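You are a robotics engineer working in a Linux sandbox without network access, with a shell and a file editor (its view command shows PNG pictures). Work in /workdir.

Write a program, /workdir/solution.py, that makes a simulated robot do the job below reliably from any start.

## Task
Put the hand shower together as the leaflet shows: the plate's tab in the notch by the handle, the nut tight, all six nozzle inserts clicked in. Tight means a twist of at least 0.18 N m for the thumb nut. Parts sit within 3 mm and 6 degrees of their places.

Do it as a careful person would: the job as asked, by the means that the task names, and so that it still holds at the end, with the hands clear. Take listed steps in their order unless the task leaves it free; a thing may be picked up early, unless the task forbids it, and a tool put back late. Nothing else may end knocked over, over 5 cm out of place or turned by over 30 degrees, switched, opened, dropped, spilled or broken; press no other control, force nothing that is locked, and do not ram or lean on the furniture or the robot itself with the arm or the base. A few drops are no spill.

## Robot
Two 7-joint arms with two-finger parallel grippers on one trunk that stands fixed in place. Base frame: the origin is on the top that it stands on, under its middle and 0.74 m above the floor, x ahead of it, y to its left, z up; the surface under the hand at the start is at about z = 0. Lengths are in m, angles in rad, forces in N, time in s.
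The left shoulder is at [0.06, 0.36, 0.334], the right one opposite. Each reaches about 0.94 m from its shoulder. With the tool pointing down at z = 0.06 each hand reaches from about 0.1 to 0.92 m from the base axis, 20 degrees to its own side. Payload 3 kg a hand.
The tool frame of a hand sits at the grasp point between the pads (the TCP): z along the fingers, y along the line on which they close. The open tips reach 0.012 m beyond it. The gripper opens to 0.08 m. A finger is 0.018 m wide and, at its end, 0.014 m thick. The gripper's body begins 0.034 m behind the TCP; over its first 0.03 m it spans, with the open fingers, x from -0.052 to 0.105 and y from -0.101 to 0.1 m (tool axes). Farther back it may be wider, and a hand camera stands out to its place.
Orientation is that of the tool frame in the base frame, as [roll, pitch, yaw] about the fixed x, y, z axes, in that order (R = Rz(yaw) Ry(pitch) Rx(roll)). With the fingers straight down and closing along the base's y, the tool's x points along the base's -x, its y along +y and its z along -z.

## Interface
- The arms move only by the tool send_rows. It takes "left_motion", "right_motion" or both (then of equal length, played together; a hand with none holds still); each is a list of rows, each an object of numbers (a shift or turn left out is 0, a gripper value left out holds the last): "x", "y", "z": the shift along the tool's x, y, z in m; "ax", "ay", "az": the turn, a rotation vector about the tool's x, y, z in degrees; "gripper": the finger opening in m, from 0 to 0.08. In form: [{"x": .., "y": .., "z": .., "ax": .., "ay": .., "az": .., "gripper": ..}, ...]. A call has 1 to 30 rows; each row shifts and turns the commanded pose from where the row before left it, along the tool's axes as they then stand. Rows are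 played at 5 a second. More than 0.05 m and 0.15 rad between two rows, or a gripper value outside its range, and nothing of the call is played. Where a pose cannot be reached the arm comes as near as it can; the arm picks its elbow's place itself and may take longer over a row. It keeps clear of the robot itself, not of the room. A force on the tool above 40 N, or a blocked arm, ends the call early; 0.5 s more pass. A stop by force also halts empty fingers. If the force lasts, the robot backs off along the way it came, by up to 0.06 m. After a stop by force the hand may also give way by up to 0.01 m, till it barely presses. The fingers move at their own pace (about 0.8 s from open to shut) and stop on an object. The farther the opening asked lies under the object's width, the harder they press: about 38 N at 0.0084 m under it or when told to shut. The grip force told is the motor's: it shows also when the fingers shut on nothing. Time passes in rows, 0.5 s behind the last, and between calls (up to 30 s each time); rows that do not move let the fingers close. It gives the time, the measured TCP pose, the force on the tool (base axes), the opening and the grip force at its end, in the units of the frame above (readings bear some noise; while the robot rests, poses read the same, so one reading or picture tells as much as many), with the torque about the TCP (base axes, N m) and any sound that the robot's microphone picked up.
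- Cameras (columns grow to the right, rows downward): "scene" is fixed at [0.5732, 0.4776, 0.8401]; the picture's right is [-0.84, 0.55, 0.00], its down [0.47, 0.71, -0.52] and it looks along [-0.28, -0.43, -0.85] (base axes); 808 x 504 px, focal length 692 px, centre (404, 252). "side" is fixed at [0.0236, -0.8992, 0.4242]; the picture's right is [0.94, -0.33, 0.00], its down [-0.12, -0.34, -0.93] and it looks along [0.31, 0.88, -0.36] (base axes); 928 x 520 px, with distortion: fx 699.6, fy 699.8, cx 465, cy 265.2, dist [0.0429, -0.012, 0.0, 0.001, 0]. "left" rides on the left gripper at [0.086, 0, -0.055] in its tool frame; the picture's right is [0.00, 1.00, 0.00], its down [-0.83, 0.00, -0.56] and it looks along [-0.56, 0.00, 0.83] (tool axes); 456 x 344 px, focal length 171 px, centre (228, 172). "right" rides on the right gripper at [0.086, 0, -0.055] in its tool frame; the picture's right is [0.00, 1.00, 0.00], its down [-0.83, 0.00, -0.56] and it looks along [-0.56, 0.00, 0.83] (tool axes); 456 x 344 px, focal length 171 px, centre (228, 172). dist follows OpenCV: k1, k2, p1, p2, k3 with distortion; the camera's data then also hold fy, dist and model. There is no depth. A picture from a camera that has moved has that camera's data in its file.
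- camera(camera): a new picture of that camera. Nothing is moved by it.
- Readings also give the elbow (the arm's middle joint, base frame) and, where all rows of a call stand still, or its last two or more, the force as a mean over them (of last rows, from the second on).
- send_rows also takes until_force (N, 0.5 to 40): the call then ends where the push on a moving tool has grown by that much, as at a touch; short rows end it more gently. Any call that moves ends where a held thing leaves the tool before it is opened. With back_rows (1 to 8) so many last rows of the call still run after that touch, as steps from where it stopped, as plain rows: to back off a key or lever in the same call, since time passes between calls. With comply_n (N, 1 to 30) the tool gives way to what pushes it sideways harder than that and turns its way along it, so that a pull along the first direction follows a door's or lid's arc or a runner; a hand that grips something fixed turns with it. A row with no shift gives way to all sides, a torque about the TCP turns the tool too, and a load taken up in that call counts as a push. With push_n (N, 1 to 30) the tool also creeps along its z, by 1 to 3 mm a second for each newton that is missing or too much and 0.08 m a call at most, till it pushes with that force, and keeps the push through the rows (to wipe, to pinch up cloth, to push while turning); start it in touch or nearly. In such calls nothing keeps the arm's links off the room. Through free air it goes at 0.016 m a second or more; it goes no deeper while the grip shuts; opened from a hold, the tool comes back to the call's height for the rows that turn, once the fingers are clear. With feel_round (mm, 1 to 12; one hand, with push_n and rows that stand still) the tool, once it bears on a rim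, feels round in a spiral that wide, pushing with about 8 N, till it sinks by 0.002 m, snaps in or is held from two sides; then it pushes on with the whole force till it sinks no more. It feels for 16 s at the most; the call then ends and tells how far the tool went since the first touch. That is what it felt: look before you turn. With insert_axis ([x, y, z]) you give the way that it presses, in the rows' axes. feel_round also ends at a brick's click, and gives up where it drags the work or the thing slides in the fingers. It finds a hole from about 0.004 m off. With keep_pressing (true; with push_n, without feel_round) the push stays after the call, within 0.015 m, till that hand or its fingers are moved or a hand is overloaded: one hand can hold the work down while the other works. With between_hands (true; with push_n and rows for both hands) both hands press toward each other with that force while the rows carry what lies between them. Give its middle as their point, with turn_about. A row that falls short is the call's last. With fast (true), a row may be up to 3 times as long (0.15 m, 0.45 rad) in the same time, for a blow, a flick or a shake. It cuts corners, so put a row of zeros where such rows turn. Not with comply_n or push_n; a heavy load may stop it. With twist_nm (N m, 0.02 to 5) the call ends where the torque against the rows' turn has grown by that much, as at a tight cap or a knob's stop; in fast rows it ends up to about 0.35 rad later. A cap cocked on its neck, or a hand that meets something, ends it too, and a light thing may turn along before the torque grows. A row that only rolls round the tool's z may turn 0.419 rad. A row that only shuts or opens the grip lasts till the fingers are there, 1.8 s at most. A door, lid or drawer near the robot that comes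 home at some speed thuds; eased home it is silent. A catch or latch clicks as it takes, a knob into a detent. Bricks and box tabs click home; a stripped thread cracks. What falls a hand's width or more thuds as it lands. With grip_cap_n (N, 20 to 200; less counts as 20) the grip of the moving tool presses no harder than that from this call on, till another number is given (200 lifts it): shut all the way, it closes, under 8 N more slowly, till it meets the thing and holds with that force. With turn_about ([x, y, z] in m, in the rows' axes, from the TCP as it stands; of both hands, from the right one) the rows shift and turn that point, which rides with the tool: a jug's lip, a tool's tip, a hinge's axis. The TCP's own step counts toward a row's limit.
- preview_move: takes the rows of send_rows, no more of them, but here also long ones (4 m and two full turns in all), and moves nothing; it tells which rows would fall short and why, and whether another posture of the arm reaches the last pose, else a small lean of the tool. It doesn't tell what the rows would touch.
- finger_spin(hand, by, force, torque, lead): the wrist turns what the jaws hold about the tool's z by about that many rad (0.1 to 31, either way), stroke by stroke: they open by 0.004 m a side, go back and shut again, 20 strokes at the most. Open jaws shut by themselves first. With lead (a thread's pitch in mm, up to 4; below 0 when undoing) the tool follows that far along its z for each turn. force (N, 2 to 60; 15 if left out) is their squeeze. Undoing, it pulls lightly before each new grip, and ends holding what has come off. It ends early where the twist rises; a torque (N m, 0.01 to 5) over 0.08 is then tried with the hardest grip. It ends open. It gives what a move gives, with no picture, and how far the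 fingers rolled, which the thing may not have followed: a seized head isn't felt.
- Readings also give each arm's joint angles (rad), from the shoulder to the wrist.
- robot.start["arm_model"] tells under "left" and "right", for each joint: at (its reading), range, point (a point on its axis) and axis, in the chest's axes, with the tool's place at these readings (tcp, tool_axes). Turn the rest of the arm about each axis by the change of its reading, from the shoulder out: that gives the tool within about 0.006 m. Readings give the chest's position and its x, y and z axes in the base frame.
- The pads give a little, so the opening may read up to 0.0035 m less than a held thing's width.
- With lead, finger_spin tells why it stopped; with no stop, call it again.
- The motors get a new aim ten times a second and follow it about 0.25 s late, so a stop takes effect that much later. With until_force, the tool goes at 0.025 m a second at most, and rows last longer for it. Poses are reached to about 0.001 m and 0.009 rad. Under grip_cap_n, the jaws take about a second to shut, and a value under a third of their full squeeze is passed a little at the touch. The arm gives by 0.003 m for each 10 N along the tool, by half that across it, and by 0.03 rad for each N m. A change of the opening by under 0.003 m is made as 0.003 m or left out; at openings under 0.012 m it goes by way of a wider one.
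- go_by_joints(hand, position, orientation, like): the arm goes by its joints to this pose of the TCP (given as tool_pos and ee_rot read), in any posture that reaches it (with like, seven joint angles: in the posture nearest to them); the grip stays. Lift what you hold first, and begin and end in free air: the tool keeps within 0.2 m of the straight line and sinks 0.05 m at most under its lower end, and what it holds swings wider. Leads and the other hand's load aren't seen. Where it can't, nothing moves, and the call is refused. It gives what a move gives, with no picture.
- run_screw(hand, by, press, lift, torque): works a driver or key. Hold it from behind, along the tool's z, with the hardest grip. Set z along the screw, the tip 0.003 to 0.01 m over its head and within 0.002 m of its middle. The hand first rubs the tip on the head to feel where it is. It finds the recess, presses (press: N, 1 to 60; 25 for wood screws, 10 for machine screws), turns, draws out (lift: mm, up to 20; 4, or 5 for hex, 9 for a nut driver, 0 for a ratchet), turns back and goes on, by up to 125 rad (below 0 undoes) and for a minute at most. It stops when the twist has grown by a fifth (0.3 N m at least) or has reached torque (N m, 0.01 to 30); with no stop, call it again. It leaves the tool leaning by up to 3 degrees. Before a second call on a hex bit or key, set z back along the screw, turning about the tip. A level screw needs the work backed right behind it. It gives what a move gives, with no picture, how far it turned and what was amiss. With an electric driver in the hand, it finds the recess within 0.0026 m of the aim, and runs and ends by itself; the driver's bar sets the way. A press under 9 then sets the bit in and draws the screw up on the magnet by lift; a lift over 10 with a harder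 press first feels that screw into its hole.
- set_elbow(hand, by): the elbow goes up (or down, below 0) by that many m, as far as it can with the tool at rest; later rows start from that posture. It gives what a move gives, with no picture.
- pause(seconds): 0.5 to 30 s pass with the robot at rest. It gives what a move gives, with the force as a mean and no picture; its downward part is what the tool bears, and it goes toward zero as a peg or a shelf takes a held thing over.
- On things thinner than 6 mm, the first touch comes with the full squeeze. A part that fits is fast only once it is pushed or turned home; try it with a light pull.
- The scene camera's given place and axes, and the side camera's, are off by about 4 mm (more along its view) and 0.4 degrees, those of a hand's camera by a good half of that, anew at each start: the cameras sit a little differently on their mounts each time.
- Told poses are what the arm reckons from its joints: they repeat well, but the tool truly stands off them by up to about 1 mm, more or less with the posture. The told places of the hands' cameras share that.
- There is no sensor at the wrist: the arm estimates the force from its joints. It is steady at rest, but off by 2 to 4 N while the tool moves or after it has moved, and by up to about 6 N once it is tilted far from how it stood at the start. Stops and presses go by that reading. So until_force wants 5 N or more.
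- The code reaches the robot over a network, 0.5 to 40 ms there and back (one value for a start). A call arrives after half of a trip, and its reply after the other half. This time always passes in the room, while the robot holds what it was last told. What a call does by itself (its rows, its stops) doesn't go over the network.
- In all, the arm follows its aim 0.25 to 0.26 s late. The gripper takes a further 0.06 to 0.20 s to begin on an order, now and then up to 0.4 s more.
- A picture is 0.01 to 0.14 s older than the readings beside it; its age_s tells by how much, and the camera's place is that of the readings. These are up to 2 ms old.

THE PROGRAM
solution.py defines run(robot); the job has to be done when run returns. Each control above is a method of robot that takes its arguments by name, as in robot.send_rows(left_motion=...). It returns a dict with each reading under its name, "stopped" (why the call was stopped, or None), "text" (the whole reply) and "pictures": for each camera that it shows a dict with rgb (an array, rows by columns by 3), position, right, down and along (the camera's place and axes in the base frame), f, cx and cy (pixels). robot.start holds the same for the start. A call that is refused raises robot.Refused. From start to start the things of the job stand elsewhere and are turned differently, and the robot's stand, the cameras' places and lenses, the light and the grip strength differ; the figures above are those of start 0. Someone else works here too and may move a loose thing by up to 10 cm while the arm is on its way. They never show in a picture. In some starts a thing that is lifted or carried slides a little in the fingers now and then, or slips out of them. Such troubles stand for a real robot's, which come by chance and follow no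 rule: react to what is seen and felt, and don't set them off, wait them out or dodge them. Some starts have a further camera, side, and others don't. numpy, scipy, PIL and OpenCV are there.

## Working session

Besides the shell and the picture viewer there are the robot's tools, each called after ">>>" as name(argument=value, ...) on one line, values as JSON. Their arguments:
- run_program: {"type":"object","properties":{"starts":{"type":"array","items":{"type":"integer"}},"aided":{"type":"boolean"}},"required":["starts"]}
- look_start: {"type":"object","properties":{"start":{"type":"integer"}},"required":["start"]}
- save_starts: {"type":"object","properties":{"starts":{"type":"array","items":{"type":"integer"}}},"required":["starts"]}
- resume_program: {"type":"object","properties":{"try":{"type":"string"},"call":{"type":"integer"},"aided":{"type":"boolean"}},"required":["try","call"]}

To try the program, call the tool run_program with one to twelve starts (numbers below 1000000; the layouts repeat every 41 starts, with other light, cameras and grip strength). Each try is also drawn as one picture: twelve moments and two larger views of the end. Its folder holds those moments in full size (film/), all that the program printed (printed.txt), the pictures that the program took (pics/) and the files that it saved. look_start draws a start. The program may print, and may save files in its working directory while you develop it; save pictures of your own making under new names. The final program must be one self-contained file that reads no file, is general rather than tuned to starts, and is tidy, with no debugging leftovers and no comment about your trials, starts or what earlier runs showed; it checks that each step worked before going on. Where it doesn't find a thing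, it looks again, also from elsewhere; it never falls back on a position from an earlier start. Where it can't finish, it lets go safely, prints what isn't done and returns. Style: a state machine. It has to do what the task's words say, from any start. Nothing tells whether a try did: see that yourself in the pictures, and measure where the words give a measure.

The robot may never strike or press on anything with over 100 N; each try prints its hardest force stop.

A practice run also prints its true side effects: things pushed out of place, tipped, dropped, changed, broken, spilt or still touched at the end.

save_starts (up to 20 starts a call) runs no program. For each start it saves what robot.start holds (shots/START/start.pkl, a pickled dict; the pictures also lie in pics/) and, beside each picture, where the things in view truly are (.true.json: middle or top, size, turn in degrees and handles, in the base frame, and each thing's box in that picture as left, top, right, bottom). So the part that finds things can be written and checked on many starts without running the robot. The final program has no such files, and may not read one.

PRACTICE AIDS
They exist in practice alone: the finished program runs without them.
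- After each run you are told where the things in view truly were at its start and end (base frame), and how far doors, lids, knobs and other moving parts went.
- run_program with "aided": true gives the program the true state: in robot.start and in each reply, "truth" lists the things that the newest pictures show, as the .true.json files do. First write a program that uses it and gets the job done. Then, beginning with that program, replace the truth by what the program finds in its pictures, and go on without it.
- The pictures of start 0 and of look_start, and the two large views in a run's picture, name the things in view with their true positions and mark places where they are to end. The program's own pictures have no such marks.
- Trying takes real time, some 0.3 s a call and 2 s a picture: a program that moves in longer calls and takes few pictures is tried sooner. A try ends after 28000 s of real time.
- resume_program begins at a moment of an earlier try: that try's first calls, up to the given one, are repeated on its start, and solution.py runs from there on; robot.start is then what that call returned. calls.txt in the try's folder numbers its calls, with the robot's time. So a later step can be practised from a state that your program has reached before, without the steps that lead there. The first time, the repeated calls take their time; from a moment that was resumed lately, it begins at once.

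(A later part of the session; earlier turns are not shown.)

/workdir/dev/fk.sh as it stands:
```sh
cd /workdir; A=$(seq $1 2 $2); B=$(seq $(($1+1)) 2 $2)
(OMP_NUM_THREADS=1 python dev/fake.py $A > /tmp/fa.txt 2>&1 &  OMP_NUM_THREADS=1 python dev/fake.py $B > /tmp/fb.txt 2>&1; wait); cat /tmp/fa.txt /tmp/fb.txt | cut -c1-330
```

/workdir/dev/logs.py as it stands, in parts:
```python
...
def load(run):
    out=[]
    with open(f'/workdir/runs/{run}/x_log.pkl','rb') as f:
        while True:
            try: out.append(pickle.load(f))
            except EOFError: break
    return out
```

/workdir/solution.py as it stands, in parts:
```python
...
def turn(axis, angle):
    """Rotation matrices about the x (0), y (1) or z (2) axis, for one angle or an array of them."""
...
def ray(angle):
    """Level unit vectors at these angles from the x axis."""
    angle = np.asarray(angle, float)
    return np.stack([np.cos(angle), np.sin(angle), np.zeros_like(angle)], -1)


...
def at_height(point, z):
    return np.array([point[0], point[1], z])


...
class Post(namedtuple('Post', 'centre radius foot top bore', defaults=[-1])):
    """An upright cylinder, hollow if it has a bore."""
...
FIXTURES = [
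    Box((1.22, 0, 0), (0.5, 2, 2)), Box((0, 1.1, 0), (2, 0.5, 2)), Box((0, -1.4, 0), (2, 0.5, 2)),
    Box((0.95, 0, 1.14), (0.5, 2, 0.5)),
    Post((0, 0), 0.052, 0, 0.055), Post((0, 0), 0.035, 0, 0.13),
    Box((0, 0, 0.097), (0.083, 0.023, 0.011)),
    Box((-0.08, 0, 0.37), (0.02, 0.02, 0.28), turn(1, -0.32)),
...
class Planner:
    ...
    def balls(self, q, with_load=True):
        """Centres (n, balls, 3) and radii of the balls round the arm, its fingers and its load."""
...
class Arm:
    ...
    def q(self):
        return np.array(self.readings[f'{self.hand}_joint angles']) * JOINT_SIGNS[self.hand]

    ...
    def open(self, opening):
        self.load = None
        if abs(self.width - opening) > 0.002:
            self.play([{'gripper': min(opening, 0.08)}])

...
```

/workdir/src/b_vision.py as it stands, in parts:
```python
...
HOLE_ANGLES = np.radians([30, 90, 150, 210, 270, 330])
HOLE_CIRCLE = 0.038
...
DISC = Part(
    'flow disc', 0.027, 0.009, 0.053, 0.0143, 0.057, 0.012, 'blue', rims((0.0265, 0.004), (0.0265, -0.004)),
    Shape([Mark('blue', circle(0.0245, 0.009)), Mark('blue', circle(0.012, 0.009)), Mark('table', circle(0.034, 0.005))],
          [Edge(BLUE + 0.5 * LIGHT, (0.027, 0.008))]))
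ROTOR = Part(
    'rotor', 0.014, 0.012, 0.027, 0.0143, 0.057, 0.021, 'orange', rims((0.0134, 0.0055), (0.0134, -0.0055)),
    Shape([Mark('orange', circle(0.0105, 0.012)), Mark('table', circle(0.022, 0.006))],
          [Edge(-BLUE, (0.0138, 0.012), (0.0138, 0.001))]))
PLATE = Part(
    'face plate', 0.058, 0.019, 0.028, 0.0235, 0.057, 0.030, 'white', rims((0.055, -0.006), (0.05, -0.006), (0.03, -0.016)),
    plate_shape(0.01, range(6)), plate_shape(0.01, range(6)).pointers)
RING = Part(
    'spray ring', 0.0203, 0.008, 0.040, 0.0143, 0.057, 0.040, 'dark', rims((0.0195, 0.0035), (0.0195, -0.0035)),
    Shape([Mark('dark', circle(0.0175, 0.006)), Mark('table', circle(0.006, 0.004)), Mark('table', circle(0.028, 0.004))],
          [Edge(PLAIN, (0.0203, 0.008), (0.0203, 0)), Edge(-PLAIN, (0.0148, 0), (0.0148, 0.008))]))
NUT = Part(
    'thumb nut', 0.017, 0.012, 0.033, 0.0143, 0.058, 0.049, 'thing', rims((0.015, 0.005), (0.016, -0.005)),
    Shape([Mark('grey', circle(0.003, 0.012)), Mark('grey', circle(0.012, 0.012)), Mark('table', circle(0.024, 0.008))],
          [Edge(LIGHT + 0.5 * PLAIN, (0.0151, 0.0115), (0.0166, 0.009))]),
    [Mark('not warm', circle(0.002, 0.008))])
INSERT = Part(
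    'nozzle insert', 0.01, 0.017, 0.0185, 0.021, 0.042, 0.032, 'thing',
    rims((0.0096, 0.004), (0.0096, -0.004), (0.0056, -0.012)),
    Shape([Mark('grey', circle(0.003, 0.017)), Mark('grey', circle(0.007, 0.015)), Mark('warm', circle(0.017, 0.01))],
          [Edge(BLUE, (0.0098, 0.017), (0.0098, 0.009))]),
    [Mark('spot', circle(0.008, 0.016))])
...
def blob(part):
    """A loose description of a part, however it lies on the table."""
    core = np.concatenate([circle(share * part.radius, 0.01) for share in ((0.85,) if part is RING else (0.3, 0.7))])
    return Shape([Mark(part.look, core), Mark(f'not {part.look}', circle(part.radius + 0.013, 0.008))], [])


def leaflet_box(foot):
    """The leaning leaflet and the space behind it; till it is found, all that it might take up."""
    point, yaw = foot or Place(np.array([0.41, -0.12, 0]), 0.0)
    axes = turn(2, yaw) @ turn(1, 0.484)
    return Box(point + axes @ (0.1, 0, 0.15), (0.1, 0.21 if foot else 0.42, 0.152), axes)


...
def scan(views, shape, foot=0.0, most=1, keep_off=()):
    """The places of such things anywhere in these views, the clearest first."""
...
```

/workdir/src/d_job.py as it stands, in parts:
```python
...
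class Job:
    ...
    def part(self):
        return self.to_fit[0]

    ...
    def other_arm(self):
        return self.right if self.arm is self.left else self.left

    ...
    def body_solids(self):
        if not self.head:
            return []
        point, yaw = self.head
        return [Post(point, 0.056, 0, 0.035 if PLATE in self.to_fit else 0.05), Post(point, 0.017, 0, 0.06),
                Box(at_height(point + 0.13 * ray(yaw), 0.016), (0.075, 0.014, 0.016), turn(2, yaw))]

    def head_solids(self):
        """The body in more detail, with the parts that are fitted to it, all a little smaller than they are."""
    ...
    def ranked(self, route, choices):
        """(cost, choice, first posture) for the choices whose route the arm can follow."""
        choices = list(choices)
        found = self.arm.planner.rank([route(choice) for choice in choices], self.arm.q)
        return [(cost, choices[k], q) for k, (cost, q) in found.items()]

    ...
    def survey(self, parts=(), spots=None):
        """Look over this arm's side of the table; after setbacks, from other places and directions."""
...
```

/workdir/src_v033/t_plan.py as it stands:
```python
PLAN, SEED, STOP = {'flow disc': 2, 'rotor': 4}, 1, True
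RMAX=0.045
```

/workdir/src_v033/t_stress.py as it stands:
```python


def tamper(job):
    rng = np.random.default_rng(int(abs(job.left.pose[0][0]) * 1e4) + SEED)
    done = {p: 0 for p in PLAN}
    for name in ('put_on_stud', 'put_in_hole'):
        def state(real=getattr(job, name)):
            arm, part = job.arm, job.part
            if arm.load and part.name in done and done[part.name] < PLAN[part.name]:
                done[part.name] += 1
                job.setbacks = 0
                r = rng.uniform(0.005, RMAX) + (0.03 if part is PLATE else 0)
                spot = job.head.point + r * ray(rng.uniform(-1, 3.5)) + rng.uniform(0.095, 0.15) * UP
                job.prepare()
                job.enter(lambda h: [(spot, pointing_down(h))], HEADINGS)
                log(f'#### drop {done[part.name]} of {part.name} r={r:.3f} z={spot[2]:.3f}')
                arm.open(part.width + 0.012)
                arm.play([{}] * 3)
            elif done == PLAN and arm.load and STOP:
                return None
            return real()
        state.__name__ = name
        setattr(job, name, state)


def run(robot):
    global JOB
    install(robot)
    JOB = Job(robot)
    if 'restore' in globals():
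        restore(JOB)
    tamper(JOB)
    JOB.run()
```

```bash
cd /workdir; cat src/c_arm.py; sed -n 1,330p src/d_job.py
```

```text
# ---------------------------------------------------------------------------------------- arms


def clear_of(pose):
    """The point in free air from which the tool comes down to this pose."""
    point = backed(pose, min(0.075, (0.09 - pose[0][2]) / -pose[1][2, 2]))[0]
    return at_height(point, max(point[2], 0.083))


class Arm:
    """One arm with its gripper and camera. Both arms share the newest readings."""

    def __init__(self, robot, hand, readings):
        self.robot, self.hand, self.readings = robot, hand, readings
        self.planner = Planner(hand, robot.start['arm_model'][hand])
        self.mount = np.zeros(6)    # how the camera sits off its told place
        self.load = None            # the part between the fingers
        self.entry_lean = 0.0       # how the hand leant before it came down to its work
        self.clicked = False        # whether the last sound was a catch snapping in

    @property
    def pose(self):
        axes = Rotation.from_euler('xyz', self.readings[f'{self.hand}_ee_rot']).as_matrix()
        return np.array(self.readings[f'{self.hand}_tool_pos']), axes

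    @property
    def q(self):
        return np.array(self.readings[f'{self.hand}_joint angles']) * JOINT_SIGNS[self.hand]

    @property
    def width(self):
        return self.readings[f'{self.hand}_width']

    @property
    def gripping(self):
        return self.readings[f'{self.hand}_finger_force'] > 5

    @property
    def is_down(self):
        return self.pose[0][2] < 0.08

    def call(self, control, **arguments):
        """Use a control of the robot, and notice if the load has left the fingers meanwhile."""
        try:
            reply = getattr(self.robot, control)(**arguments)
        except self.robot.Refused as refusal:
            raise OutOfReach(str(refusal)) from refusal
        self.readings.update(reply)
        for sound in re.findall('snap|pop', ' '.join(re.findall('heard:.*', reply['text']))):
            self.clicked = sound == 'snap'
        if self.load and self.width < self.load.width - 0.006:
            lost, self.load = self.load, None
            raise Setback(f'the {lost.name} left the fingers')
        return reply

    def play(self, rows, **options):
        for first in range(0, len(rows), 30):
            reply = self.call('send_rows', **{f'{self.hand}_motion': rows[first:first + 30]}, **options)
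            if reply['stopped']:
                break
        return reply

    def rows_to(self, poses, step=0.03):
        rows, here = [], self.pose
        for pose in poses:
            start, (distance, angle) = here, gap(here, pose)
            count = int(max(distance / step, angle / 0.12)) + 1
            for k in range(count):
                there = between(start, pose, (k + 1) / count)
                shift = (there[0] - here[0]) @ here[1]
                swing = Rotation.from_matrix(here[1].T @ there[1]).as_rotvec(degrees=True)
                rows.append(dict(zip(('x', 'y', 'z', 'ax', 'ay', 'az'), map(float, [*shift, *swing]))))
                here = there
        return rows

    def reaches(self, poses):
        """Whether the robot itself finds these straight moves in reach."""
        reply = self.robot.preview_move(**{f'{self.hand}_motion': self.rows_to(poses, 0.05)[:30]})
        return 'every row is in reach' in reply['text']

    def move(self, pose, within=0.002, by_way_of=()):
        """Go straight through free air, and correct what is left of the way."""
        for way in ([*by_way_of, pose], [pose], [pose]):
            reply = self.play(self.rows_to(way))
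            if reply['stopped']:
                raise Setback(reply['stopped'])
            distance, angle = gap(self.pose, pose)
            if distance < within and angle < 0.02:
                return
        if distance > 0.003 or angle > 0.04:
            raise OutOfReach(f'the {self.hand} arm fell short')

    def feel(self, pose, force=10):
        """Go straight and slowly till the tool is there or meets something; true if it met."""
        return bool(self.play(self.rows_to([pose], 0.004), until_force=force)['stopped'])

    def press(self, force):
        """Push on along the tool, slowly, till the push has grown by this much."""
        self.play([{'z': 0.001}] * 18, until_force=force)

    def travel(self, pose, q):
        """Go to a pose in posture q along a path that is clear of the room."""
        way = self.planner.path(self.q, q)
        stops = [posture for a, b in zip(way, way[1:])
                 for posture in np.linspace(a, b, 2 + int(np.abs(b - a).max() / 1.2))[1:]]
        halvings = 0
        while stops:
            point, axes = pose if len(stops) == 1 else self.planner.tool_pose(stops[0])
            try:
                reply = self.call('go_by_joints', hand=self.hand, position=point.tolist(),
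                                  orientation=Rotation.from_matrix(axes).as_euler('xyz').tolist(),
                                  like=(stops[0] * JOINT_SIGNS[self.hand]).tolist())
            except OutOfReach:
                halvings += 1
                if halvings > 6:
                    raise
                stops.insert(0, (self.q + stops[0]) / 2)
                continue
            if reply['stopped']:
                raise Setback(reply['stopped'])
            stops.pop(0)
        self.entry_lean = heading_and_lean(pose[1])[1]

    def draw_back(self):
        """Bring the hand into free air. It keeps its load, but nothing else that it grips."""
        if self.gripping and not self.load:
            self.open(self.width + 0.01)
        if self.is_down:
            clear = clear_of(self.pose), pointing_down(heading_and_lean(self.pose[1])[0], self.entry_lean)
            self.move(clear, 0.005, by_way_of=[backed(self.pose, 0.4 * gap(self.pose, clear)[0])])

    def lift(self):
        """Bring the load into free air, slowly at first so that it doesn't tilt against its holder."""
        self.play(self.rows_to([backed(self.pose, 0.012)], 0.002))
        self.draw_back()

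    def let_go(self):
        self.load = None
        self.draw_back()

    def open(self, opening):
        self.load = None
        if abs(self.width - opening) > 0.002:
            self.play([{'gripper': min(opening, 0.08)}])

    def shut(self, width, force=40):
        """Grip a thing of this width; true if the fingers have stopped on it."""
        self.play([{'gripper': 0.0}], grip_cap_n=force)
        return abs(self.width - width) < 0.003

    def look(self):
        picture = self.robot.camera(camera=self.hand)['pictures'][self.hand]
        return View(picture, self.mount, self.load)


# ----------------------------------------------------------------------------------------- job

HEADINGS = np.radians(np.arange(0, 360, 15))
LEANS = np.radians([0, 10, 18, 25, 30])
TURNING_LEANS = np.radians([-25, 52])       # the farthest that the hand can lean either way on the table
WORK_SPOT = np.array([0.30, 0.11, 0.0])     # both arms reach the head and its handle here
PARKING = {'left': np.array([0.40, 0.42, 0.33]), 'right': np.array([0.36, -0.60, 0.33])}
SURVEY_SPOTS = {'left': [(0.33, 0.28), (0.27, 0.1), (0.27, -0.07), (0.27, -0.24)],
                'right': [(0.33, 0.2), (0.29, 0.03), (0.28, -0.14), (0.33, -0.31), (0.3, -0.5)]}
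NUT_PITCH, NUT_TURNS = 0.00125, 5.6
NUT_TORQUE = 0.3

# How the load sits in the hand: its foot in the tool frame, its yaw from the heading, the hand's lean.
Hold = namedtuple('Hold', 'point yaw lean')


def grasp_pose(part, point, heading, lean=0.0):
    """The tool pose that holds a part standing at point; with no part, the fingertips end just over point."""
    hold, depth = (part.hold, 0.016) if part else (0.013, 0.004)
    tips = 0.012 * (np.cos(lean) - 1) + 0.009 * abs(np.sin(lean))
    return point + (hold + tips) * UP - depth * np.sin(lean) * ray(heading), pointing_down(heading, lean)


def grasp_route(part, point):
    """For a heading and a lean: the pose to look from, one just short of the grasp, and the grasp."""
    def route(choice):
        heading, lean = choice
        grasp = grasp_pose(part, point, heading, lean)
        return [(clear_of(grasp), pointing_down(heading, 0.5 * lean)), backed(grasp, 0.03), grasp]
    return route


def view_pose(point, heading, height, slant):
    """The upright tool pose at this height whose camera sees point at this slant from straight down."""
    axes, camera_height = pointing_down(heading), height - CAMERA[2]
    camera = at_height(point, camera_height) + slant * (camera_height - point[2]) * ray(heading)
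    return camera - axes @ CAMERA, axes


class Job:
    """The state machine. A state is a method that returns the next state. If it raises a Setback
    instead, the hand draws back and the state is entered again."""

    MOST_SETBACKS = 15      # for one part

    def __init__(self, robot):
        readings = dict(robot.start)
        self.left, self.right = Arm(robot, 'left', readings), Arm(robot, 'right', readings)
        self.arm = self.right       # the arm at work
        self.to_fit = [DISC, ROTOR, PLATE, RING, NUT] + [INSERT] * 6
        self.empty_holes = list(range(6))
        self.places = {part: [] for part in self.to_fit}    # where loose parts were last seen
        self.strays = []            # points near which a dropped part may lie
        self.head = None            # the axis of the body's head, and its handle's direction
        self.leaflet = None
        self.board = None           # in which the inserts stand
        self.in_hand = None         # the load's place in the tool frame
        self.nut_turns = 0.0
        self.secured = False        # whether the present nut is tight, or the insert has clicked
        self.misses = 0             # failed tries to grasp a stray, or to get the load down
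        self.setbacks = 0
        self.random = np.random.default_rng(0)

    def run(self):
        state = self.start
        while state:
            try:
                state = state()
            except Setback as setback:
                self.set_back(f'{state.__name__}: {setback}')
                self.attempt(self.arm.draw_back)
            if state and self.setbacks > self.MOST_SETBACKS:
                state = self.give_up

    def set_back(self, reason):
        print(reason)
        self.setbacks += 1

    @property
    def part(self):
        return self.to_fit[0]

    # -- states

    def start(self):
        for arm in (self.left, self.right):
            point, axes = arm.pose
            height = max(point[2], 0.32)
            arm.move((at_height(point, height), axes), 0.005)
            arm.move((np.array([min(point[0], 0.36), point[1], height]), axes), 0.005)
        self.hand_work_to(self.left)
        return self.survey_table

    def survey_table(self):
        views = self.survey([DISC, ROTOR, PLATE, RING])
        self.leaflet = find_leaflet(views) or self.leaflet
        self.head = next(iter(scan(views, BODY_SHAPE)), self.head)
        if not (self.head and self.leaflet):
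            raise Setback('the shower body or the leaflet is not in sight')
        return self.calibrate_left

    def calibrate_left(self):
        if not self.search(PLATE):
            return self.survey_table
        self.places[PLATE] = [self.calibrate(PLATE.shape, self.places[PLATE].pop())]
        return self.pick

    def pick(self):
        part = self.part
        if part is NUT and not self.places[NUT]:
            return self.fetch_nut
        if part is NUT and not self.right.gripping:
            return self.hold_handle
        self.hand_work_to(self.right if part is INSERT else self.left)
        if not self.search(part):
            return self.fetch_stray
        grasps = self.upright_grasps()
        if not grasps:
            return self.fetch_nut if part is NUT else self.lift_out
        self.take(grasps)
        return self.put_in_hole if part is INSERT else self.put_on_stud

    def lift_out(self):
        """Take a part that has to go elsewhere first, with the hand and the lean that reach it."""
        part = self.part
        if not self.search(part):
            return self.fetch_stray
        for arm in (self.arm, self.other_arm):
            self.hand_work_to(arm).open(part.width + 0.02)
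            self.prepare(leave_out=part)
            for lean in np.roll(LEANS, -self.setbacks):
                grasps = self.ranked(grasp_route(part, self.places[part][0].point), product(HEADINGS, (lean, -lean)))
                if grasps:
                    self.take(grasps)
                    return self.set_down
        raise OutOfReach(f'the {part.name} is out of reach')

    def fetch_stray(self):
        """Take up a dropped part and bring it to a free spot. If it lies on its side or head there,
        it is taken with the hand leaning one way, to be set down leaning the other."""
        part = self.part
        self.hand_work_to(self.right if part in (NUT, INSERT) else self.left).open(part.width + 0.008)
        views, lie = self.find_stray()
        if not lie:
            return self.check
        place, free = Place(at_height(lie.middle, 0), 0.0), apart(lie.middle, self.free_spot()) < 0.05
        if lie.tilt < 0.2 and lie.floor < 0.004 and part is INSERT:
            route = grasp_route(part, place.point)
            grasps = self.ranked(route, product(HEADINGS, [0.0]))
            if grasps:
                self.grasp(route(self.enter(route, options=grasps)), place)
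                return self.put_in_hole
        elif lie.tilt < 0.2 and lie.floor < 0.004:
            self.places[part] = scan(views, part.shape)
            if self.places[part]:
                return self.pick
        leans = TURNING_LEANS if free and part is not PLATE else np.array([-1, 1]) * min(lie.tilt, 0.5) * (part is PLATE)
        self.grasp(self.go_over_stray(lie, leans), place, within=0.01)
        self.set_back(f'the {part.name} lay tilted by {np.degrees(lie.tilt):.0f} degrees')
        turned = free and abs(self.in_hand.lean) > 0.1
        self.in_hand = self.in_hand._replace(lean=turned * (TURNING_LEANS.sum() - self.in_hand.lean))
        return self.set_down_stray

    def set_down(self):
        if not self.arm.load:
            return self.check
        place = self.lay_down()
        if self.part is INSERT:
            return self.fetch_stray
        self.places[self.part].insert(0, place)
        return self.pick

    def set_down_stray(self):
        if self.arm.load:
            self.lay_down()
        return self.fetch_stray

    def put_on_stud(self):
        arm, part = self.arm, self.part
        if not arm.load:
            return self.check
        if self.misses >= 2:
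            return self.set_down
        seat = self.line_up()
        if part is NUT:
            seat, self.nut_turns = raised(seat, NUT_TURNS * NUT_PITCH), 0.0
        self.lower_to(seat, 0.0025 if part is NUT else 0.009)
        if part is NUT:
            return self.screw_down
        arm.let_go()
        return self.check

    def check(self):
        """Look whether the present part sits where it belongs."""
        part = self.part
        view = self.attempt(lambda: self.find_head(self.head_shape(with_part=True)))
        if not view or view.match(part.fitted or part.shape.marks[:1], self.seat_point(), self.head.yaw, 0.9).min() < 0.65:
            self.set_back(f'the {part.name} is not in its place')
            self.strays = []
            return self.fetch_stray
        if part in (NUT, INSERT) and not self.secured:
            return self.grip_again if part is NUT else self.press_home
        print(f'{part.name} fitted')
        self.to_fit.pop(0)
        self.setbacks, self.secured = 0, False
        if part is INSERT:
            self.empty_holes.pop(0)
        return self.finish if not self.to_fit else self.slide_body if part is RING else self.pick

    def slide_body(self):
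        """Draw the body by its ring to where both arms reach it; the handle trails behind."""
        arm = self.hand_work_to(self.left)
        self.find_head()
        spot = np.array([WORK_SPOT[0], np.clip(self.head.point[1] + 0.08, WORK_SPOT[1], 0.27), 0])

        def route(heading):
            grip, end = (grasp_pose(RING, at_height(point, RING.seat), heading) for point in (self.head.point, spot))
            return [view_pose(self.head.point, heading, 0.14, 0.2), raised(grip, 0.04), grip, end, raised(end, 0.04)]

        arm.open(RING.width + 0.02)
        self.prepare(leave_out='head')
        heading = self.enter(route, HEADINGS)
        self.see_head()
        _, above, grip, end, _ = route(heading)
        arm.move(above, 0.001)
        if arm.feel(grip) or not arm.shut(RING.width):
            raise Setback('no grip on the spray ring')
        arm.play(arm.rows_to([end], 0.008))
        self.head = Place(at_height(arm.pose[0], 0), self.head.yaw)
        arm.let_go()
        return self.calibrate_right

    def calibrate_right(self):
        self.hand_work_to(self.right)
        self.find_head()
        self.head = self.calibrate(self.head_shape(), self.head)
        return self.pick

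    def fetch_nut(self):
        """The right hand brings the nut to where the left can take it."""
        self.hand_work_to(self.right)
        self.survey([NUT, INSERT])
        return self.lift_out

    def hold_handle(self):
        arm = self.hand_work_to(self.right)
        self.find_head()
        point, along = self.head

        def route(choice):
            side, lean = choice
            grip = at_height(point + 0.165 * ray(along), 0.022), pointing_down(along + side * np.pi, lean if side else -lean)
            return [(clear_of(grip), grip[1]), backed(grip, 0.04), grip]

        arm.open(0.055)
        self.prepare(leave_out='head', also=[Post(point, 0.125, 0.085, 0.4)])
        grips = self.ranked(route, [(side, lean) for side in (0, 1) for lean in (0.45, 0.52, 0.6, 0.9, 1.0)])
        if not grips:
            self.set_back('the handle is out of reach')
            return self.slide_body
        self.prepare(leave_out='head')
        _, near, grip = route(self.enter(route, options=grips))
        arm.move(near)
        if arm.feel(grip) or not arm.shut(HANDLE_WIDTH):
            raise Setback('no grip on the handle')
        self.arm = self.left
        return self.pick

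    def screw_down(self):
        """Turn the nut stroke by stroke in a light grip, till it bears the twist of a firm one."""
        arm = self.arm
        if not arm.is_down:
            return self.put_on_stud
        arm.load, start = None, arm.pose
        while self.nut_turns < 2 * NUT_TURNS:
            if not arm.shut(NUT.width, 20):
                raise Setback('the thumb nut is not between the fingers')
            sink = NUT_PITCH / 15 if arm.pose[0][2] > NUT.seat + NUT.hold + 0.001 else 0
            resisted = arm.play([{'az': 24, 'z': sink}] * 6, twist_nm=0.2)['stopped']
            self.roll_back(start)
            if resisted or self.nut_turns > NUT_TURNS + 0.4:
                if all(self.bears_twist(start, rows) for rows in (25, 8, 8)):
                    if self.nut_turns < NUT_TURNS - 1.2:
                        raise Setback('the thumb nut jams')
                    self.secured = True
                    arm.let_go()
                    return self.check
        self.nut_turns = NUT_TURNS
        raise Setback('the thumb nut does not get tight')

    def put_in_hole(self):
        arm = self.arm
        if not arm.load:
            return self.check
        if self.misses >= 2:
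            return self.set_down
        seat = self.line_up()
        self.lower_to(seat, 0.0065)
        arm.press(22)
        arm.let_go()
        self.secured = arm.clicked
        return self.check

    def press_home(self):
        """Press with shut fingers on an insert that is in its hole, but has not clicked."""
        arm = self.arm
        arm.open(0.004)
        self.prepare(leave_out='head')
        heading = self.enter(self.fit_route(), self.fit_headings())
        self.see_head()
        top = self.seat_point() + (INSERT.height + 0.012) * UP, pointing_down(heading)
        arm.move(raised(top, 0.015), 0.0006)
        arm.feel(raised(top, -0.002), 8)
        arm.press(24)
        arm.draw_back()
        if not arm.clicked:
            raise Setback('the insert does not click')
        self.secured = True
        return self.check

    def grip_again(self):
        """Take hold of a nut that is on the stud, but not yet tight."""
        arm, part = self.arm, self.part
        arm.open(part.width + 0.009)
        self.prepare(leave_out='head')
        heading = self.enter(self.fit_route(), self.fit_headings())
        self.see_head()
        grip = raised(grasp_pose(part, self.seat_point(), heading), 0.004)
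```

```bash
cd /workdir; sed -n 330,680p src/d_job.py
```

```text
        grip = raised(grasp_pose(part, self.seat_point(), heading), 0.004)
        arm.move(raised(grip, 0.03), 0.0006)
        if arm.feel(grip) or not arm.shut(part.width):
            raise Setback(f'no grip on the {part.name}')
        return self.screw_down

    def finish(self):
        self.park()
        print('The hand shower is put together.')

    def give_up(self):
        if self.arm.load:
            self.attempt(self.lay_down)
        if self.arm.load:
            self.attempt(lambda: self.arm.feel((at_height(self.arm.pose[0], 0.016), self.arm.pose[1]), 6))
        for self.arm in (self.arm, self.other_arm):
            self.attempt(self.arm.let_go)
            self.attempt(self.park)
        print('Not done:', ', '.join(part.name for part in self.to_fit) or 'parking the arms')

    # -- moving

    @property
    def other_arm(self):
        return self.right if self.arm is self.left else self.left

    @staticmethod
    def attempt(action):
        try:
            return action()
        except Setback as setback:
            print(setback)

    def hand_work_to(self, arm):
        if arm is not self.arm:
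            self.park()
            self.arm = arm
        arm.draw_back()
        return arm

    def roll_back(self, start):
        """Open from the nut and roll back to the start of the stroke, which is counted."""
        angle = gap(start, self.arm.pose)[1]
        self.arm.play([{'gripper': NUT.width + 0.009}] + [{'az': -np.degrees(angle) / 7}] * 7)
        self.nut_turns += angle / (2 * np.pi)

    def bears_twist(self, start, rows):
        """Whether the nut, firmly gripped and slowly turned, stops the hand within so many rows."""
        stopped = self.arm.shut(NUT.width, 30) and self.arm.play([{'az': 2}] * rows, twist_nm=NUT_TORQUE)['stopped']
        self.roll_back(start)
        return stopped

    def body_solids(self):
        if not self.head:
            return []
        point, yaw = self.head
        return [Post(point, 0.056, 0, 0.035 if PLATE in self.to_fit else 0.05), Post(point, 0.017, 0, 0.06),
                Box(at_height(point + 0.13 * ray(yaw), 0.016), (0.075, 0.014, 0.016), turn(2, yaw))]

    def head_solids(self):
        """The body in more detail, with the parts that are fitted to it, all a little smaller than they are."""
        point, yaw = self.head
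        posts = [Post(point, 0.005, 0, 0.056), Post(point, 0.05, 0, 0.012), Post(point, 0.056, 0, 0.035, 0.0505)]
        posts += [Post(point, part.radius, 0, part.seat + part.height - 0.009 * (part is PLATE))
                  for part in (DISC, ROTOR, PLATE, RING, NUT) if part not in self.to_fit]
        posts += [Post(point + HOLE_CIRCLE * ray(yaw + angle), INSERT.radius, 0, INSERT.seat + INSERT.height)
                  for angle in HOLE_ANGLES[:6 - len(self.empty_holes)]]
        return [post._replace(radius=post.radius - 0.002, top=post.top - 0.001) for post in posts] + self.body_solids()[-1:]

    def loose_solids(self, leave_out=None):
        """The parts that wait their turn, and the inserts' board."""
        solids = [Post(place.point, part.radius, 0, place.point[2] + part.height)
                  for part, places in self.places.items() if part is not leave_out for place in places]
        return solids + [self.board] if self.board and leave_out is not INSERT else solids

    def prepare(self, leave_out=None, also=()):
        """Tell the planner of the arm at work what is in the way now."""
        arm, other = self.arm, self.other_arm
        obstacles = FIXTURES + [leaflet_box(self.leaflet)] + other.planner.base + self.loose_solids(leave_out) + list(also)
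        if leave_out != 'head':
            obstacles += self.body_solids()
        centres, radii = other.planner.balls(other.q[None])
        arm.planner.obstacles, arm.planner.other_arm = obstacles, (centres[0], radii)
        arm.planner.opening, arm.planner.load_radius = arm.width, arm.load.radius if arm.load else 0

    def ranked(self, route, choices):
        """(cost, choice, first posture) for the choices whose route the arm can follow."""
        choices = list(choices)
        found = self.arm.planner.rank([route(choice) for choice in choices], self.arm.q)
        return [(cost, choices[k], q) for k, (cost, q) in found.items()]

    def enter(self, route, choices=None, options=None):
        """Travel to the start of the easiest route; after setbacks, others get their turn."""
        options = options or self.ranked(route, choices)
        chance = self.random.uniform(0, 0.3 * min(self.setbacks, 5), len(options))
        for k in np.argsort([option[0] for option in options] + chance)[:4]:
            _, choice, q = options[k]
            first, *rest = route(choice)
            try:
                self.arm.travel(first, q)
            except OutOfReach:
                continue
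            if not rest or self.arm.reaches(rest):
                return choice
        raise OutOfReach(f'the {self.arm.hand} arm finds no way there')

    def park(self):
        self.prepare()
        self.enter(lambda heading: [(PARKING[self.arm.hand], pointing_down(heading))], HEADINGS)

    def upright_grasps(self):
        """The ways to take the part from straight above. The plate has to end with its tab at the handle."""
        part, place = self.part, self.places[self.part][0]
        self.arm.open(part.width + 0.02)
        self.prepare(leave_out=part)
        grasps = self.ranked(grasp_route(part, place.point), [(heading, 0.0) for heading in HEADINGS])
        if part is not PLATE or not grasps:
            return grasps
        self.prepare(leave_out='head')
        turned = [heading + self.head.yaw - place.yaw for _, (heading, _), _ in grasps]
        onward = self.arm.planner.rank([self.fit_route()(heading) for heading in turned], self.arm.q)
        return [(grasps[k][0] + cost, *grasps[k][1:]) for k, (cost, _) in onward.items()]

    def fit_route(self):
        """For a heading: the pose to look at the head from, and the way down to the part's seat."""
        def route(heading):
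            seat = grasp_pose(self.part, self.seat_point(), heading)
            look = view_pose(self.head.point, heading, *((0.18, 0.1) if self.part is PLATE else (0.15, 0.15)))
            poses = [look, raised(seat, 0.065 - self.part.seat), seat]
            if self.part is NUT:
                poses += [(seat[0], pointing_down(heading + swing)) for swing in (0.5, -0.6, -1.8, -3.0)]
            return poses
        return route

    def fit_headings(self):
        """The plate's tab has to meet the notch; by an insert, the fingers have room only along the rim."""
        if self.part is PLATE:
            return [self.head.yaw - self.in_hand.yaw]
        if self.part is INSERT:
            return self.head.yaw + HOLE_ANGLES[self.empty_holes[0]] + np.array([0, np.pi])
        return HEADINGS

    def take(self, grasps):
        """Grasp the present part after a close look at it, and lift it."""
        arm, part, expected = self.arm, self.part, self.places[self.part][0]
        self.prepare(leave_out=part)
        choice = self.enter(grasp_route(part, expected.point), options=grasps)
        place = sight(arm.look(), part.shape, expected, 0.025)
        if not place:
            self.places[part].pop(0)
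            raise Setback(f'the {part.name} is no longer there')
        self.places[part][0] = place
        if apart(place.point, expected.point) > 0.012:
            raise Setback(f'the {part.name} has moved')
        self.grasp(grasp_route(part, place.point)(choice), place)
        self.places[part].pop(0)

    def go_over_stray(self, lie, leans):
        """Travel to the best route that takes a dropped part: across its level diameter, deep between
        the pads and in their middle, as far as there is room. Gives that route."""
        self.prepare(leave_out='head', also=self.head_solids())
        yaws = [lie.yaw] if np.sin(lie.tilt) > 0.25 else HEADINGS
        ways = [[(yaw + k * np.pi, leans[k]) for yaw in yaws for k in (0, 1)], list(product(HEADINGS, [0.0]))]
        shifts = 0, 0.006, 0.009 + 0.3 * self.part.width / 2
        self.misses += 1
        for choices, shift, depth in product(ways[self.misses % 3 == 0:], shifts, (0.009, 0.004, 0.001)):
            def route(choice):
                foot = at_height(lie.middle + shift * ray(choice[0]), max(lie.middle[2] - depth, lie.floor, 0))
                return grasp_route(None, foot)(choice)

            with suppress(OutOfReach):
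                return route(self.enter(route, choices))
        raise OutOfReach(f'there is no room for the fingers by the {self.part.name}')

    def grasp(self, route, place, within=0.0025):
        arm, part, (_, near, grasp) = self.arm, self.part, route
        heading, lean = heading_and_lean(grasp[1])
        arm.move(near, 0.0006)
        arm.feel(grasp)
        point, axes = arm.pose
        if gap(arm.pose, grasp)[0] > within:
            raise Setback(f'the fingers do not get round the {part.name}')
        if not arm.shut(part.width):
            raise Setback(f'no grip on the {part.name}: the fingers are {arm.width:.3f} apart')
        arm.load, self.misses = part, 0
        self.in_hand = Hold((place.point - point) @ axes * (1, 0, 1), place.yaw - heading, lean)
        self.attempt(arm.lift)

    def free_spot(self):
        """A spot on the table that is easy to reach, with room all round."""
        self.prepare()
        near = WORK_SPOT + (0.08, 0.08, 0)
        spots = grid(near, 0.16, 0.02)
        room = np.min([obstacle.distance(spots + 0.005 * UP) for obstacle in self.arm.planner.obstacles], axis=0)
        return spots[np.argmax(np.minimum(room, self.part.radius + 0.06) - 0.1 * np.linalg.norm(spots - near, axis=1))]

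    def lay_down(self):
        """Put the load on the free spot; gives its place there."""
        arm, spot = self.arm, self.free_spot()
        route = grasp_route(None, spot)
        heading, lean = self.enter(route, [(heading, self.in_hand.lean) for heading in HEADINGS])
        down = grasp_pose(None, spot, heading, lean)
        arm.move(raised(down, 0.028))
        arm.feel(raised(down, 0.001), 6)
        self.strays = [spot]
        arm.let_go()
        return Place(spot, heading + self.in_hand.yaw)

    def line_up(self):
        """Bring the load just over its seat after a look at the head; gives the tool's pose at the seat."""
        arm, part = self.arm, self.part
        self.prepare(leave_out='head')
        heading = self.enter(self.fit_route(), self.fit_headings())
        yaw_before = self.head.yaw
        self.see_head()
        axes = pointing_down(heading + self.head.yaw - yaw_before)
        seat = self.seat_point() - axes @ self.in_hand.point, axes
        arm.move(raised(seat, 0.072 - part.seat))
        arm.move(raised(seat, part.entry + 0.009 - part.seat), 0.0003)
        return seat

    def lower_to(self, seat, within):
        """Lower the load to its seat; where it catches on the way, feel round for the opening."""
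        arm = self.arm
        arm.clicked = False
        for attempt in range(3):
            if attempt < 2:
                arm.feel(raised(seat, -0.003), 8)
            else:
                arm.play([{}] * 3, push_n=8, feel_round=3)
            if arm.clicked or arm.pose[0][2] < seat[0][2] + within:
                return
        self.misses += 1
        raise Setback(f'the {self.part.name} does not go down')

    # -- looking

    def head_shape(self, with_part=False):
        """How the head looks now, or once the present part is in its place."""
        if PLATE in self.to_fit[with_part:]:
            return BODY_SHAPE
        return plate_shape(0.04, self.empty_holes[with_part and self.part is INSERT:], HANDLE)

    def seat_point(self):
        point = at_height(self.head.point, self.part.seat)
        if self.part is INSERT:
            return point + HOLE_CIRCLE * ray(self.head.yaw + HOLE_ANGLES[self.empty_holes[0]])
        return point

    def look_at(self, point, height, slant, headings=HEADINGS):
        self.prepare()
        self.enter(lambda heading: [view_pose(point, heading, height, slant)], headings)
        return self.arm.look()

    def looks_at(self, point, height, slant, heading_sets, most):
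        """Views of a point, one for each set of headings that is in reach."""
        views = []
        for headings in heading_sets:
            if len(views) < most:
                with suppress(OutOfReach):
                    views.append(self.look_at(point, height, slant, headings))
        return views

    def survey(self, parts=(), spots=None):
        """Look over this arm's side of the table; after setbacks, from other places and directions."""
        views, spread = [], min(self.setbacks, 3)
        for spot in spots or SURVEY_SPOTS[self.arm.hand]:
            spot = at_height(spot[:2] + spread * self.random.uniform(-0.025, 0.025, 2), 0)
            across = np.pi / 2 + spread * self.random.uniform(-0.3, 0.3) + np.array([0, np.pi, 0.4, np.pi - 0.4])
            views += self.looks_at(spot, 0.22, 0.1 if self.arm.load is PLATE else 0.4, [across, HEADINGS], most=1)
        for part in parts:
            self.places[part] = scan(views, part.shape, INSERT_FOOT * (part is INSERT), self.to_fit.count(part),
                                     keep_off=self.body_solids())
        if len(self.places[INSERT]) >= 5:
            self.board = find_board(self.places[INSERT])
        return views

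    def search(self, part):
        """Whether the part's place is known, after a new survey if need be."""
        if not self.places[part]:
            self.survey([part])
        if not self.places[part]:
            self.set_back(f'the {part.name} is not in sight')
        return bool(self.places[part])

    def find_stray(self):
        """Views of the dropped part from all round, and how it lies: on the table, the board or the head."""
        part, found = self.part, []
        if not self.strays:
            views = self.survey()
            known = [obstacle for obstacle in self.arm.planner.obstacles if obstacle is not self.board]
            places = scan(views, blob(part), most=3, keep_off=known)
            self.strays = [place.point for place in places if apart(place.point, self.head.point) > 0.06] + [self.head.point]
        while self.strays and not any(lie.score > 0.8 for _, lie in found):
            near, reach = self.strays.pop(0), 0.03
            if apart(near, self.head.point) <= 0.06:
                self.attempt(self.find_head)
                near, reach = self.head.point, 0.075
            views = self.looks_at(near, 0.045 + reach + part.radius, 0.55, HEADINGS.reshape(4, -1)[:, :4], most=4)
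            if len(views) > 1:
                solids = self.head_solids() + self.loose_solids()
                if part.look == 'thing' and reach > 0.03:
                    found.append((views, how_it_lies(views, part, 'spot', near, reach, solids)))
                    solids.append(Post(self.head.point, 0.054, 0, 0.2))
                found.append((views, how_it_lies(views, part, part.look, near, reach, solids)))
        views, lie = max(found, key=lambda fit: fit[1].score, default=([], None))
        self.strays = [at_height(lie.middle, 0)] if lie and lie.score > 0.68 else []
        return views, lie if self.strays else None

    def see_head(self):
        """Measure the head from where the hand is; if it has moved, plans for its old place are void."""
        head = sight(self.arm.look(), self.head_shape(), self.head, 0.015)
        if not head:
            self.find_head()
            raise Setback('the shower head has moved')
        self.head = head

    def find_head(self, *other_shapes):
        """Look at the head from close by, after a search if it is not where it was; gives the view."""
        shapes = [*other_shapes, self.head_shape()]
        nearby = [self.head.point + (0, y, 0) for y in (-0.09, 0, 0.09)]
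        for spots in (None, nearby, SURVEY_SPOTS[self.arm.hand]):
            if spots:
                views = self.survey(spots=spots)
                self.head = next((place for shape in shapes for place in scan(views, shape)), self.head)
            view = self.look_at(self.head.point, *((0.18, 0.1) if self.arm.load is PLATE else (0.14, 0.2)))
            for shape in shapes:
                head = sight(view, shape, self.head, 0.015)
                if head:
                    self.head = head
                    return view
        raise Setback('the shower head is not in sight')

    def calibrate(self, shape, place):
        """Find how the camera sits on the hand from views all round the face plate; gives its place."""
        arm, views = self.arm, []
        for heading, height in ((np.pi, 0.25), (1.0, 0.12), (np.pi, 0.1), (-1.0, 0.12)):
            views.append(self.look_at(place.point, height, 0.25, heading + np.array([0, -0.3, 0.3, -0.6, 0.6])))
            seen = sight(views[-1], shape, place, 0.02)
            if not seen:
                raise Setback('the face plate is no longer there')
            arm.mount, place = fit_mount(views, shape, [place] * (len(views) - 1) + [seen])
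        return place


def run(robot):
    Job(robot).run()
```

```bash
cd /workdir; cat src/z_dev.py src/t_stress.py src/t_plan.py; cat dev/mk.sh dev/show.sh; ls dev; ls
```

```text
# ---- development hooks
import sys, pickle, time, inspect, traceback, builtins
np.set_printoptions(precision=4, suppress=True, linewidth=200)
COUNT = [0]
LAST = {}
HOVER_LOOK = True


def log(*a):
    with open('x_dev.txt', 'a') as f:
        builtins.print(*a, file=f)


def print(*a):
    log('>>', *a)
    if 'fitted' not in str(a[0]) and not ('PLAN' in globals() and 'Not done' not in str(a[0])):
        builtins.print(*a)


def install(robot):
    real_camera = robot.camera

    def look(self):
        reply = real_camera(camera=self.hand)
        picture = reply['pictures'][self.hand]
        stack = [f.function for f in inspect.stack()[1:6] if f.function not in ('look_at', 'see_head')]
        e = dict(n=COUNT[0], hand=self.hand, pic=picture, pose=self.pose, width=self.width, stack=stack, q=self.q,
                 truth=reply.get('truth'), load=self.load and self.load.name, t=self.readings['t'], in_hand=JOB.in_hand and tuple(JOB.in_hand),
                 part=JOB.to_fit[0].name if JOB.to_fit else None, left=len(JOB.to_fit), mount=self.mount, head=JOB.head and tuple(JOB.head), empty=list(JOB.empty_holes))
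        with open('x_log.pkl', 'ab') as f:
            pickle.dump(e, f)
        log(f'      look {COUNT[0]} {stack[:2]} t={self.readings["t"]}')
        COUNT[0] += 1
        LAST['truth'] = reply.get('truth')
        if self.load and reply.get('truth') and JOB.in_hand:
            p, R = self.pose
            near = [t for t in reply['truth'] if t['name'] == self.load.name and t['centre'][2] > 0.045 and apart(t['centre'], p) < .02]
            for t in near:
                foot = np.array(t['centre']) - self.load.height / 2 * UP - (self.load is PLATE) * .0035 * ray(np.radians(t['yaw']))
                d = ((foot - p) @ R - JOB.in_hand.point) * 1e3
                dy = np.degrees(wrap(np.radians(t['yaw']) - heading_and_lean(R)[0] - JOB.in_hand.yaw)) * (self.load is PLATE)
                log('      SLID' if max(abs(d).max(), abs(dy), t['tilt']) > 1.8 else '      in hand', self.load.name, d.round(1), 'tilt', t['tilt'], 'dyaw', round(dy, 1), 'w', self.width)
        return View(picture, self.mount, self.load)
    Arm.look = look
    real_call = Arm.call

    def call(self, control, **arguments):
        before = self.readings.get('text')
        try:
            return real_call(self, control, **arguments)
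        except OutOfReach as e:
            log('      refused', control, str(e)[:50], self.hand, 'from', self.q.round(2), 'to', (np.array(arguments.get('like', 0)) * JOINT_SIGNS[self.hand]).round(2), self.pose[0], np.round(arguments.get('position', 0), 3), 'load', self.load and self.load.name)
            raise
        finally:
            text = self.readings.get('text') or ''
            if self.planner.obstacles:
                centres, radii = self.planner.balls(self.q[None])
                gaps = [(o.distance(centres) - radii).min() for o in self.planner.obstacles[:9]]
                if min(gaps) < 0.012 or self.planner.slack(self.q[None]).min() < -0.1:
                    log('      close', self.hand, control, int(np.argmin(gaps)), round(min(gaps), 3), self.q.round(2))
            if text is not before:
                notes = [l for l in text.split('\n') if l and not l.startswith(('left_', 'right_', 'chest', 't:', 'left joints', 'right joints', 'stops so far'))]
                special = {k: v for k, v in arguments.items() if k in ('until_force', 'push_n', 'feel_round')}
                if notes or special:
                    log('      note', self.hand, control, special, self.readings['t'], self.pose[0], self.readings[self.hand + '_force'], 'w', self.width, [n[:230] for n in notes])
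    Arm.call = call
    real_match = View.match

    def match(self, marks, points, yaws=0.0, unseen=0.4):
        r = real_match(self, marks, points, yaws, unseen)
        if unseen == 0.9 and sys._getframe(1).f_code.co_name == 'check':
            log('      CHECK', JOB.part.name, r.round(2))
        return r
    View.match = match
    global how_it_lies
    real_lies = how_it_lies

    def how_it_lies(views, part, look, near, reach, keep_off):
        lie = real_lies(views, part, look, near, reach, keep_off)
        ts = sorted([t for t in LAST.get('truth') or [] if t['name'] == part.name], key=lambda t: apart(t['centre'], lie.middle))
        t = ts and ts[0]
        log(f'   LIE {COUNT[0] - len(views)}+{len(views)} {look} reach {reach} score {lie.score:.2f} at', (lie.middle * 1e3).round().astype(int), f'tilt {np.degrees(lie.tilt):.0f} yaw {np.degrees(lie.yaw):.0f}',
            t and f"| true off {((np.array(t['centre']) - lie.middle) * 1e3).round().astype(int)} tilt {t['tilt']} from head {apart(t['centre'], JOB.head.point) * 1e3:.0f}")
        with open('x_lies.pkl', 'ab') as f:
            pickle.dump(dict(n=COUNT[0] - len(views), count=len(views), part=part.name, look=look, near=near, reach=reach, to_fit=[p.name for p in JOB.to_fit]), f)
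        return lie
    real_over = Job.go_over_stray

    def go_over_stray(self, lie, leans):
        route = real_over(self, lie, leans)
        p, R = route[-1]
        h, l = np.degrees(heading_and_lean(R))
        log(f'   LIE grasp heading {h:.0f} lean {l:.0f} off', ((p - lie.middle) @ R * 1e3).round(), f'radial {np.degrees(bearing(lie.middle - self.head.point)):.0f}')
        return route
    Job.go_over_stray = go_over_stray
    real_line_up = Job.line_up

    def line_up(self):
        seat = real_line_up(self)
        log('      seat', seat[0])
        if HOVER_LOOK:
            self.arm.look()
        return seat
    Job.line_up = line_up
    for name in ('start survey_table calibrate_left pick lift_out fetch_stray set_down set_down_stray put_on_stud check slide_body calibrate_right fetch_nut '
                 'hold_handle screw_down put_in_hole press_home grip_again finish give_up').split():
        def wrap_state(f, name=name):
            def g(self):
                log(f'== {name} {self.to_fit[0].name if self.to_fit else ""} t={self.left.readings["t"]} cpu={time.process_time():.0f} turns={self.nut_turns:.2f}')
                return f(self)
            g.__name__ = name
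            return g
        if hasattr(Job, name):
            setattr(Job, name, wrap_state(getattr(Job, name)))


def run(robot):
    global JOB
    if not hasattr(Job, 'installed'):
        install(robot)
        Job.installed = True
    JOB = Job(robot)
    JOB.run()


def tamper(job):
    rng = np.random.default_rng(int(abs(job.left.pose[0][0]) * 1e4) + SEED)
    todo = {p: list(k) for p, k in PLAN.items()}
    for name in ('put_on_stud', 'put_in_hole'):
        def state(real=getattr(job, name)):
            arm, part = job.arm, job.part
            fresh = job.setbacks == 0 or todo.get(part.name) and part is not INSERT
            if arm.load and todo.get(part.name) and fresh:
                kind = todo[part.name].pop(0)
                job.setbacks = 0
                here = arm.pose[0]
                if kind == 'h':      # on or by the head
                    spot = job.head.point + (rng.uniform(0.02, 0.085) + 0.04 * (part is PLATE)) * ray(rng.uniform(-3.14, 3.14))
                elif kind == 'n':    # near where it was taken
                    spot = here + rng.uniform(0, 0.07) * ray(rng.uniform(-3.14, 3.14))
                else:                # on the way
                    spot = here + rng.uniform(0.2, 0.8) * (job.head.point - here) + rng.uniform(0, 0.05) * ray(rng.uniform(-3.14, 3.14))
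                spot = at_height(spot, rng.uniform(0.095, 0.15))
                job.prepare()
                try:
                    job.enter(lambda h: [(spot, pointing_down(h))], HEADINGS)
                except OutOfReach:
                    pass
                log(f'#### drop {kind} of {part.name} at {arm.pose[0].round(3)} head {job.head.point.round(3)}')
                arm.load = None
                step = rng.normal(0, 0.006, 2) * (kind != 'h')
                arm.play([{'gripper': part.width + 0.012, 'x': step[0], 'y': step[1]}] + [{'x': step[0], 'y': step[1]}] * 2 + [{}] * 2)
            elif not any(todo.values()) and arm.load and STOP:
                return None
            return real()
        state.__name__ = name
        setattr(job, name, state)


def run(robot):
    global JOB
    install(robot)
    JOB = Job(robot)
    tamper(JOB)
    JOB.run()
PLAN, SEED, STOP = {'flow disc': 'w', 'rotor': 'w', 'face plate': 'w', 'spray ring': 'w', 'thumb nut': 'w', 'nozzle insert': 'nnnwn'}, 1, False
#!/bin/bash
# mk.sh dev|final [extra]
cd /workdir/src
case $1 in
 dev) cat a_motion.py b_vision.py c_arm.py d_job.py z_dev.py $2 > ../solution.py;;
 final) cat a_motion.py b_vision.py c_arm.py d_job.py > ../solution.py;;
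esac
python3 -m py_compile ../solution.py
for r in "$@"; do echo "-- $r"; grep -E "^>>|LIE|####" runs/$r/x_dev.txt | grep -vE "lay tilted|not in its place" | cut -c1-170; done
cal_left1.npy
e1.py
e2.py
e3.py
e4.py
e5.py
exp.sh
f1.py
f2.py
f3.py
f4.py
fake.py
fk.sh
g1.py
g2.py
geo.py
h1.py
h2.py
h3.py
h4.py
h5.py
h6.py
h7.py
h8.py
h9.py
kin0.py
lib0.py
logs.py
m.png
m2.png
mk.sh
mont.py
resume.py
sc0.png
sc1.png
sc1.py
sc2.png
sc3.png
show.sh
sum.py
sum2.py
t1.py
t10.py
t11.py
t12.py
t2.py
t3.py
t4.py
t5.py
t6.py
t7.py
t8.py
t9.py
v0.py
v1.py
v2.py
v3.py
v4.py
v5.py
v6.py
v7.py
v8.py
vis.py
__pycache__
dev
pics
runs
shots
solution.py
src
src_v023
src_v029
src_v033
start0
```

```bash
cd /workdir; python3 - <<'E'
import re
p='src/b_vision.py'; s=open(p).read()
s=s.replace('''def leaflet_box(foot):''','''def posts(part, foot):
    """Cylinders that enclose an upright part."""
    steps = [(part.radius, 0.01), (part.width / 2, part.height)] if part is PLATE else [(part.radius, part.height)]
    return [Post(foot, radius, 0, foot[2] + height) for radius, height in steps]


def leaflet_box(foot):''')
open(p,'w').write(s)
p='src/d_job.py'; s=open(p).read()
a=s.index('    def head_solids(self):'); b=s.index('    def ranked(self')
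s=s[:a]+'''    def head_solids(self):
        """The body in more detail, with the parts that are fitted to it, all a little smaller than they are."""
        point, yaw = self.head
        fitted = [(part, point) for part in (DISC, ROTOR, PLATE, RING, NUT) if part not in self.to_fit]
        fitted += [(INSERT, point + HOLE_CIRCLE * ray(yaw + angle)) for angle in HOLE_ANGLES[:6 - len(self.empty_holes)]]
        solids = [Post(point, 0.005, 0, 0.056), Post(point, 0.05, 0, 0.012), Post(point, 0.056, 0, 0.035, 0.0505)]
        solids += [post for part, axis in fitted for post in posts(part, at_height(axis, part.seat))]
        return [post._replace(radius=post.radius - 0.002, top=post.top - 0.001) for post in solids] + self.body_solids()[-1:]

    def part_solids(self, parts):
        """Such parts as wait their turn."""
        return [post for part in parts for place in self.places[part] for post in posts(part, place.point)]

    def loose_solids(self, leave_out=None):
        """All parts that wait their turn, and the inserts' board."""
        solids = self.part_solids(part for part in self.places if part is not leave_out)
        return solids + [self.board] if self.board and leave_out is not INSERT else solids

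    def room_solids(self):
        return FIXTURES + [leaflet_box(self.leaflet)] + self.other_arm.planner.base

    def prepare(self, leave_out=None, also=()):
        """Tell the planner of the arm at work what is in the way now."""
        arm, other = self.arm, self.other_arm
        obstacles = self.room_solids() + self.loose_solids(leave_out) + list(also)
        if leave_out != 'head':
            obstacles += self.body_solids()
        centres, radii = other.planner.balls(other.q[None])
        arm.planner.obstacles, arm.planner.other_arm = obstacles, (centres[0], radii)
        arm.planner.opening, arm.planner.load_radius = arm.width, arm.load.radius if arm.load else 0

'''+s[b:]
s=s.replace('''            views = self.survey()
            known = [obstacle for obstacle in self.arm.planner.obstacles if obstacle is not self.board]
            places = scan(views, blob(part), most=3, keep_off=known)
''','''            alike = self.part_solids(other for other in self.places if other.look == part.look)
            known = self.room_solids() + self.arm.planner.base + self.body_solids() + alike
            places = scan(self.survey(), blob(part), most=3, keep_off=known)
''')
open(p,'w').write(s)
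E
bash dev/fk.sh 0 12 2>&1 | tail -5; dev/mk.sh final; ls runs | tail -3; wc solution.py
```

```text
0 2 4 6 8 10 12 1 3 5 7 9 11 
034_start37
034_start38
034_start39
 1483  8279 71424 solution.py
```

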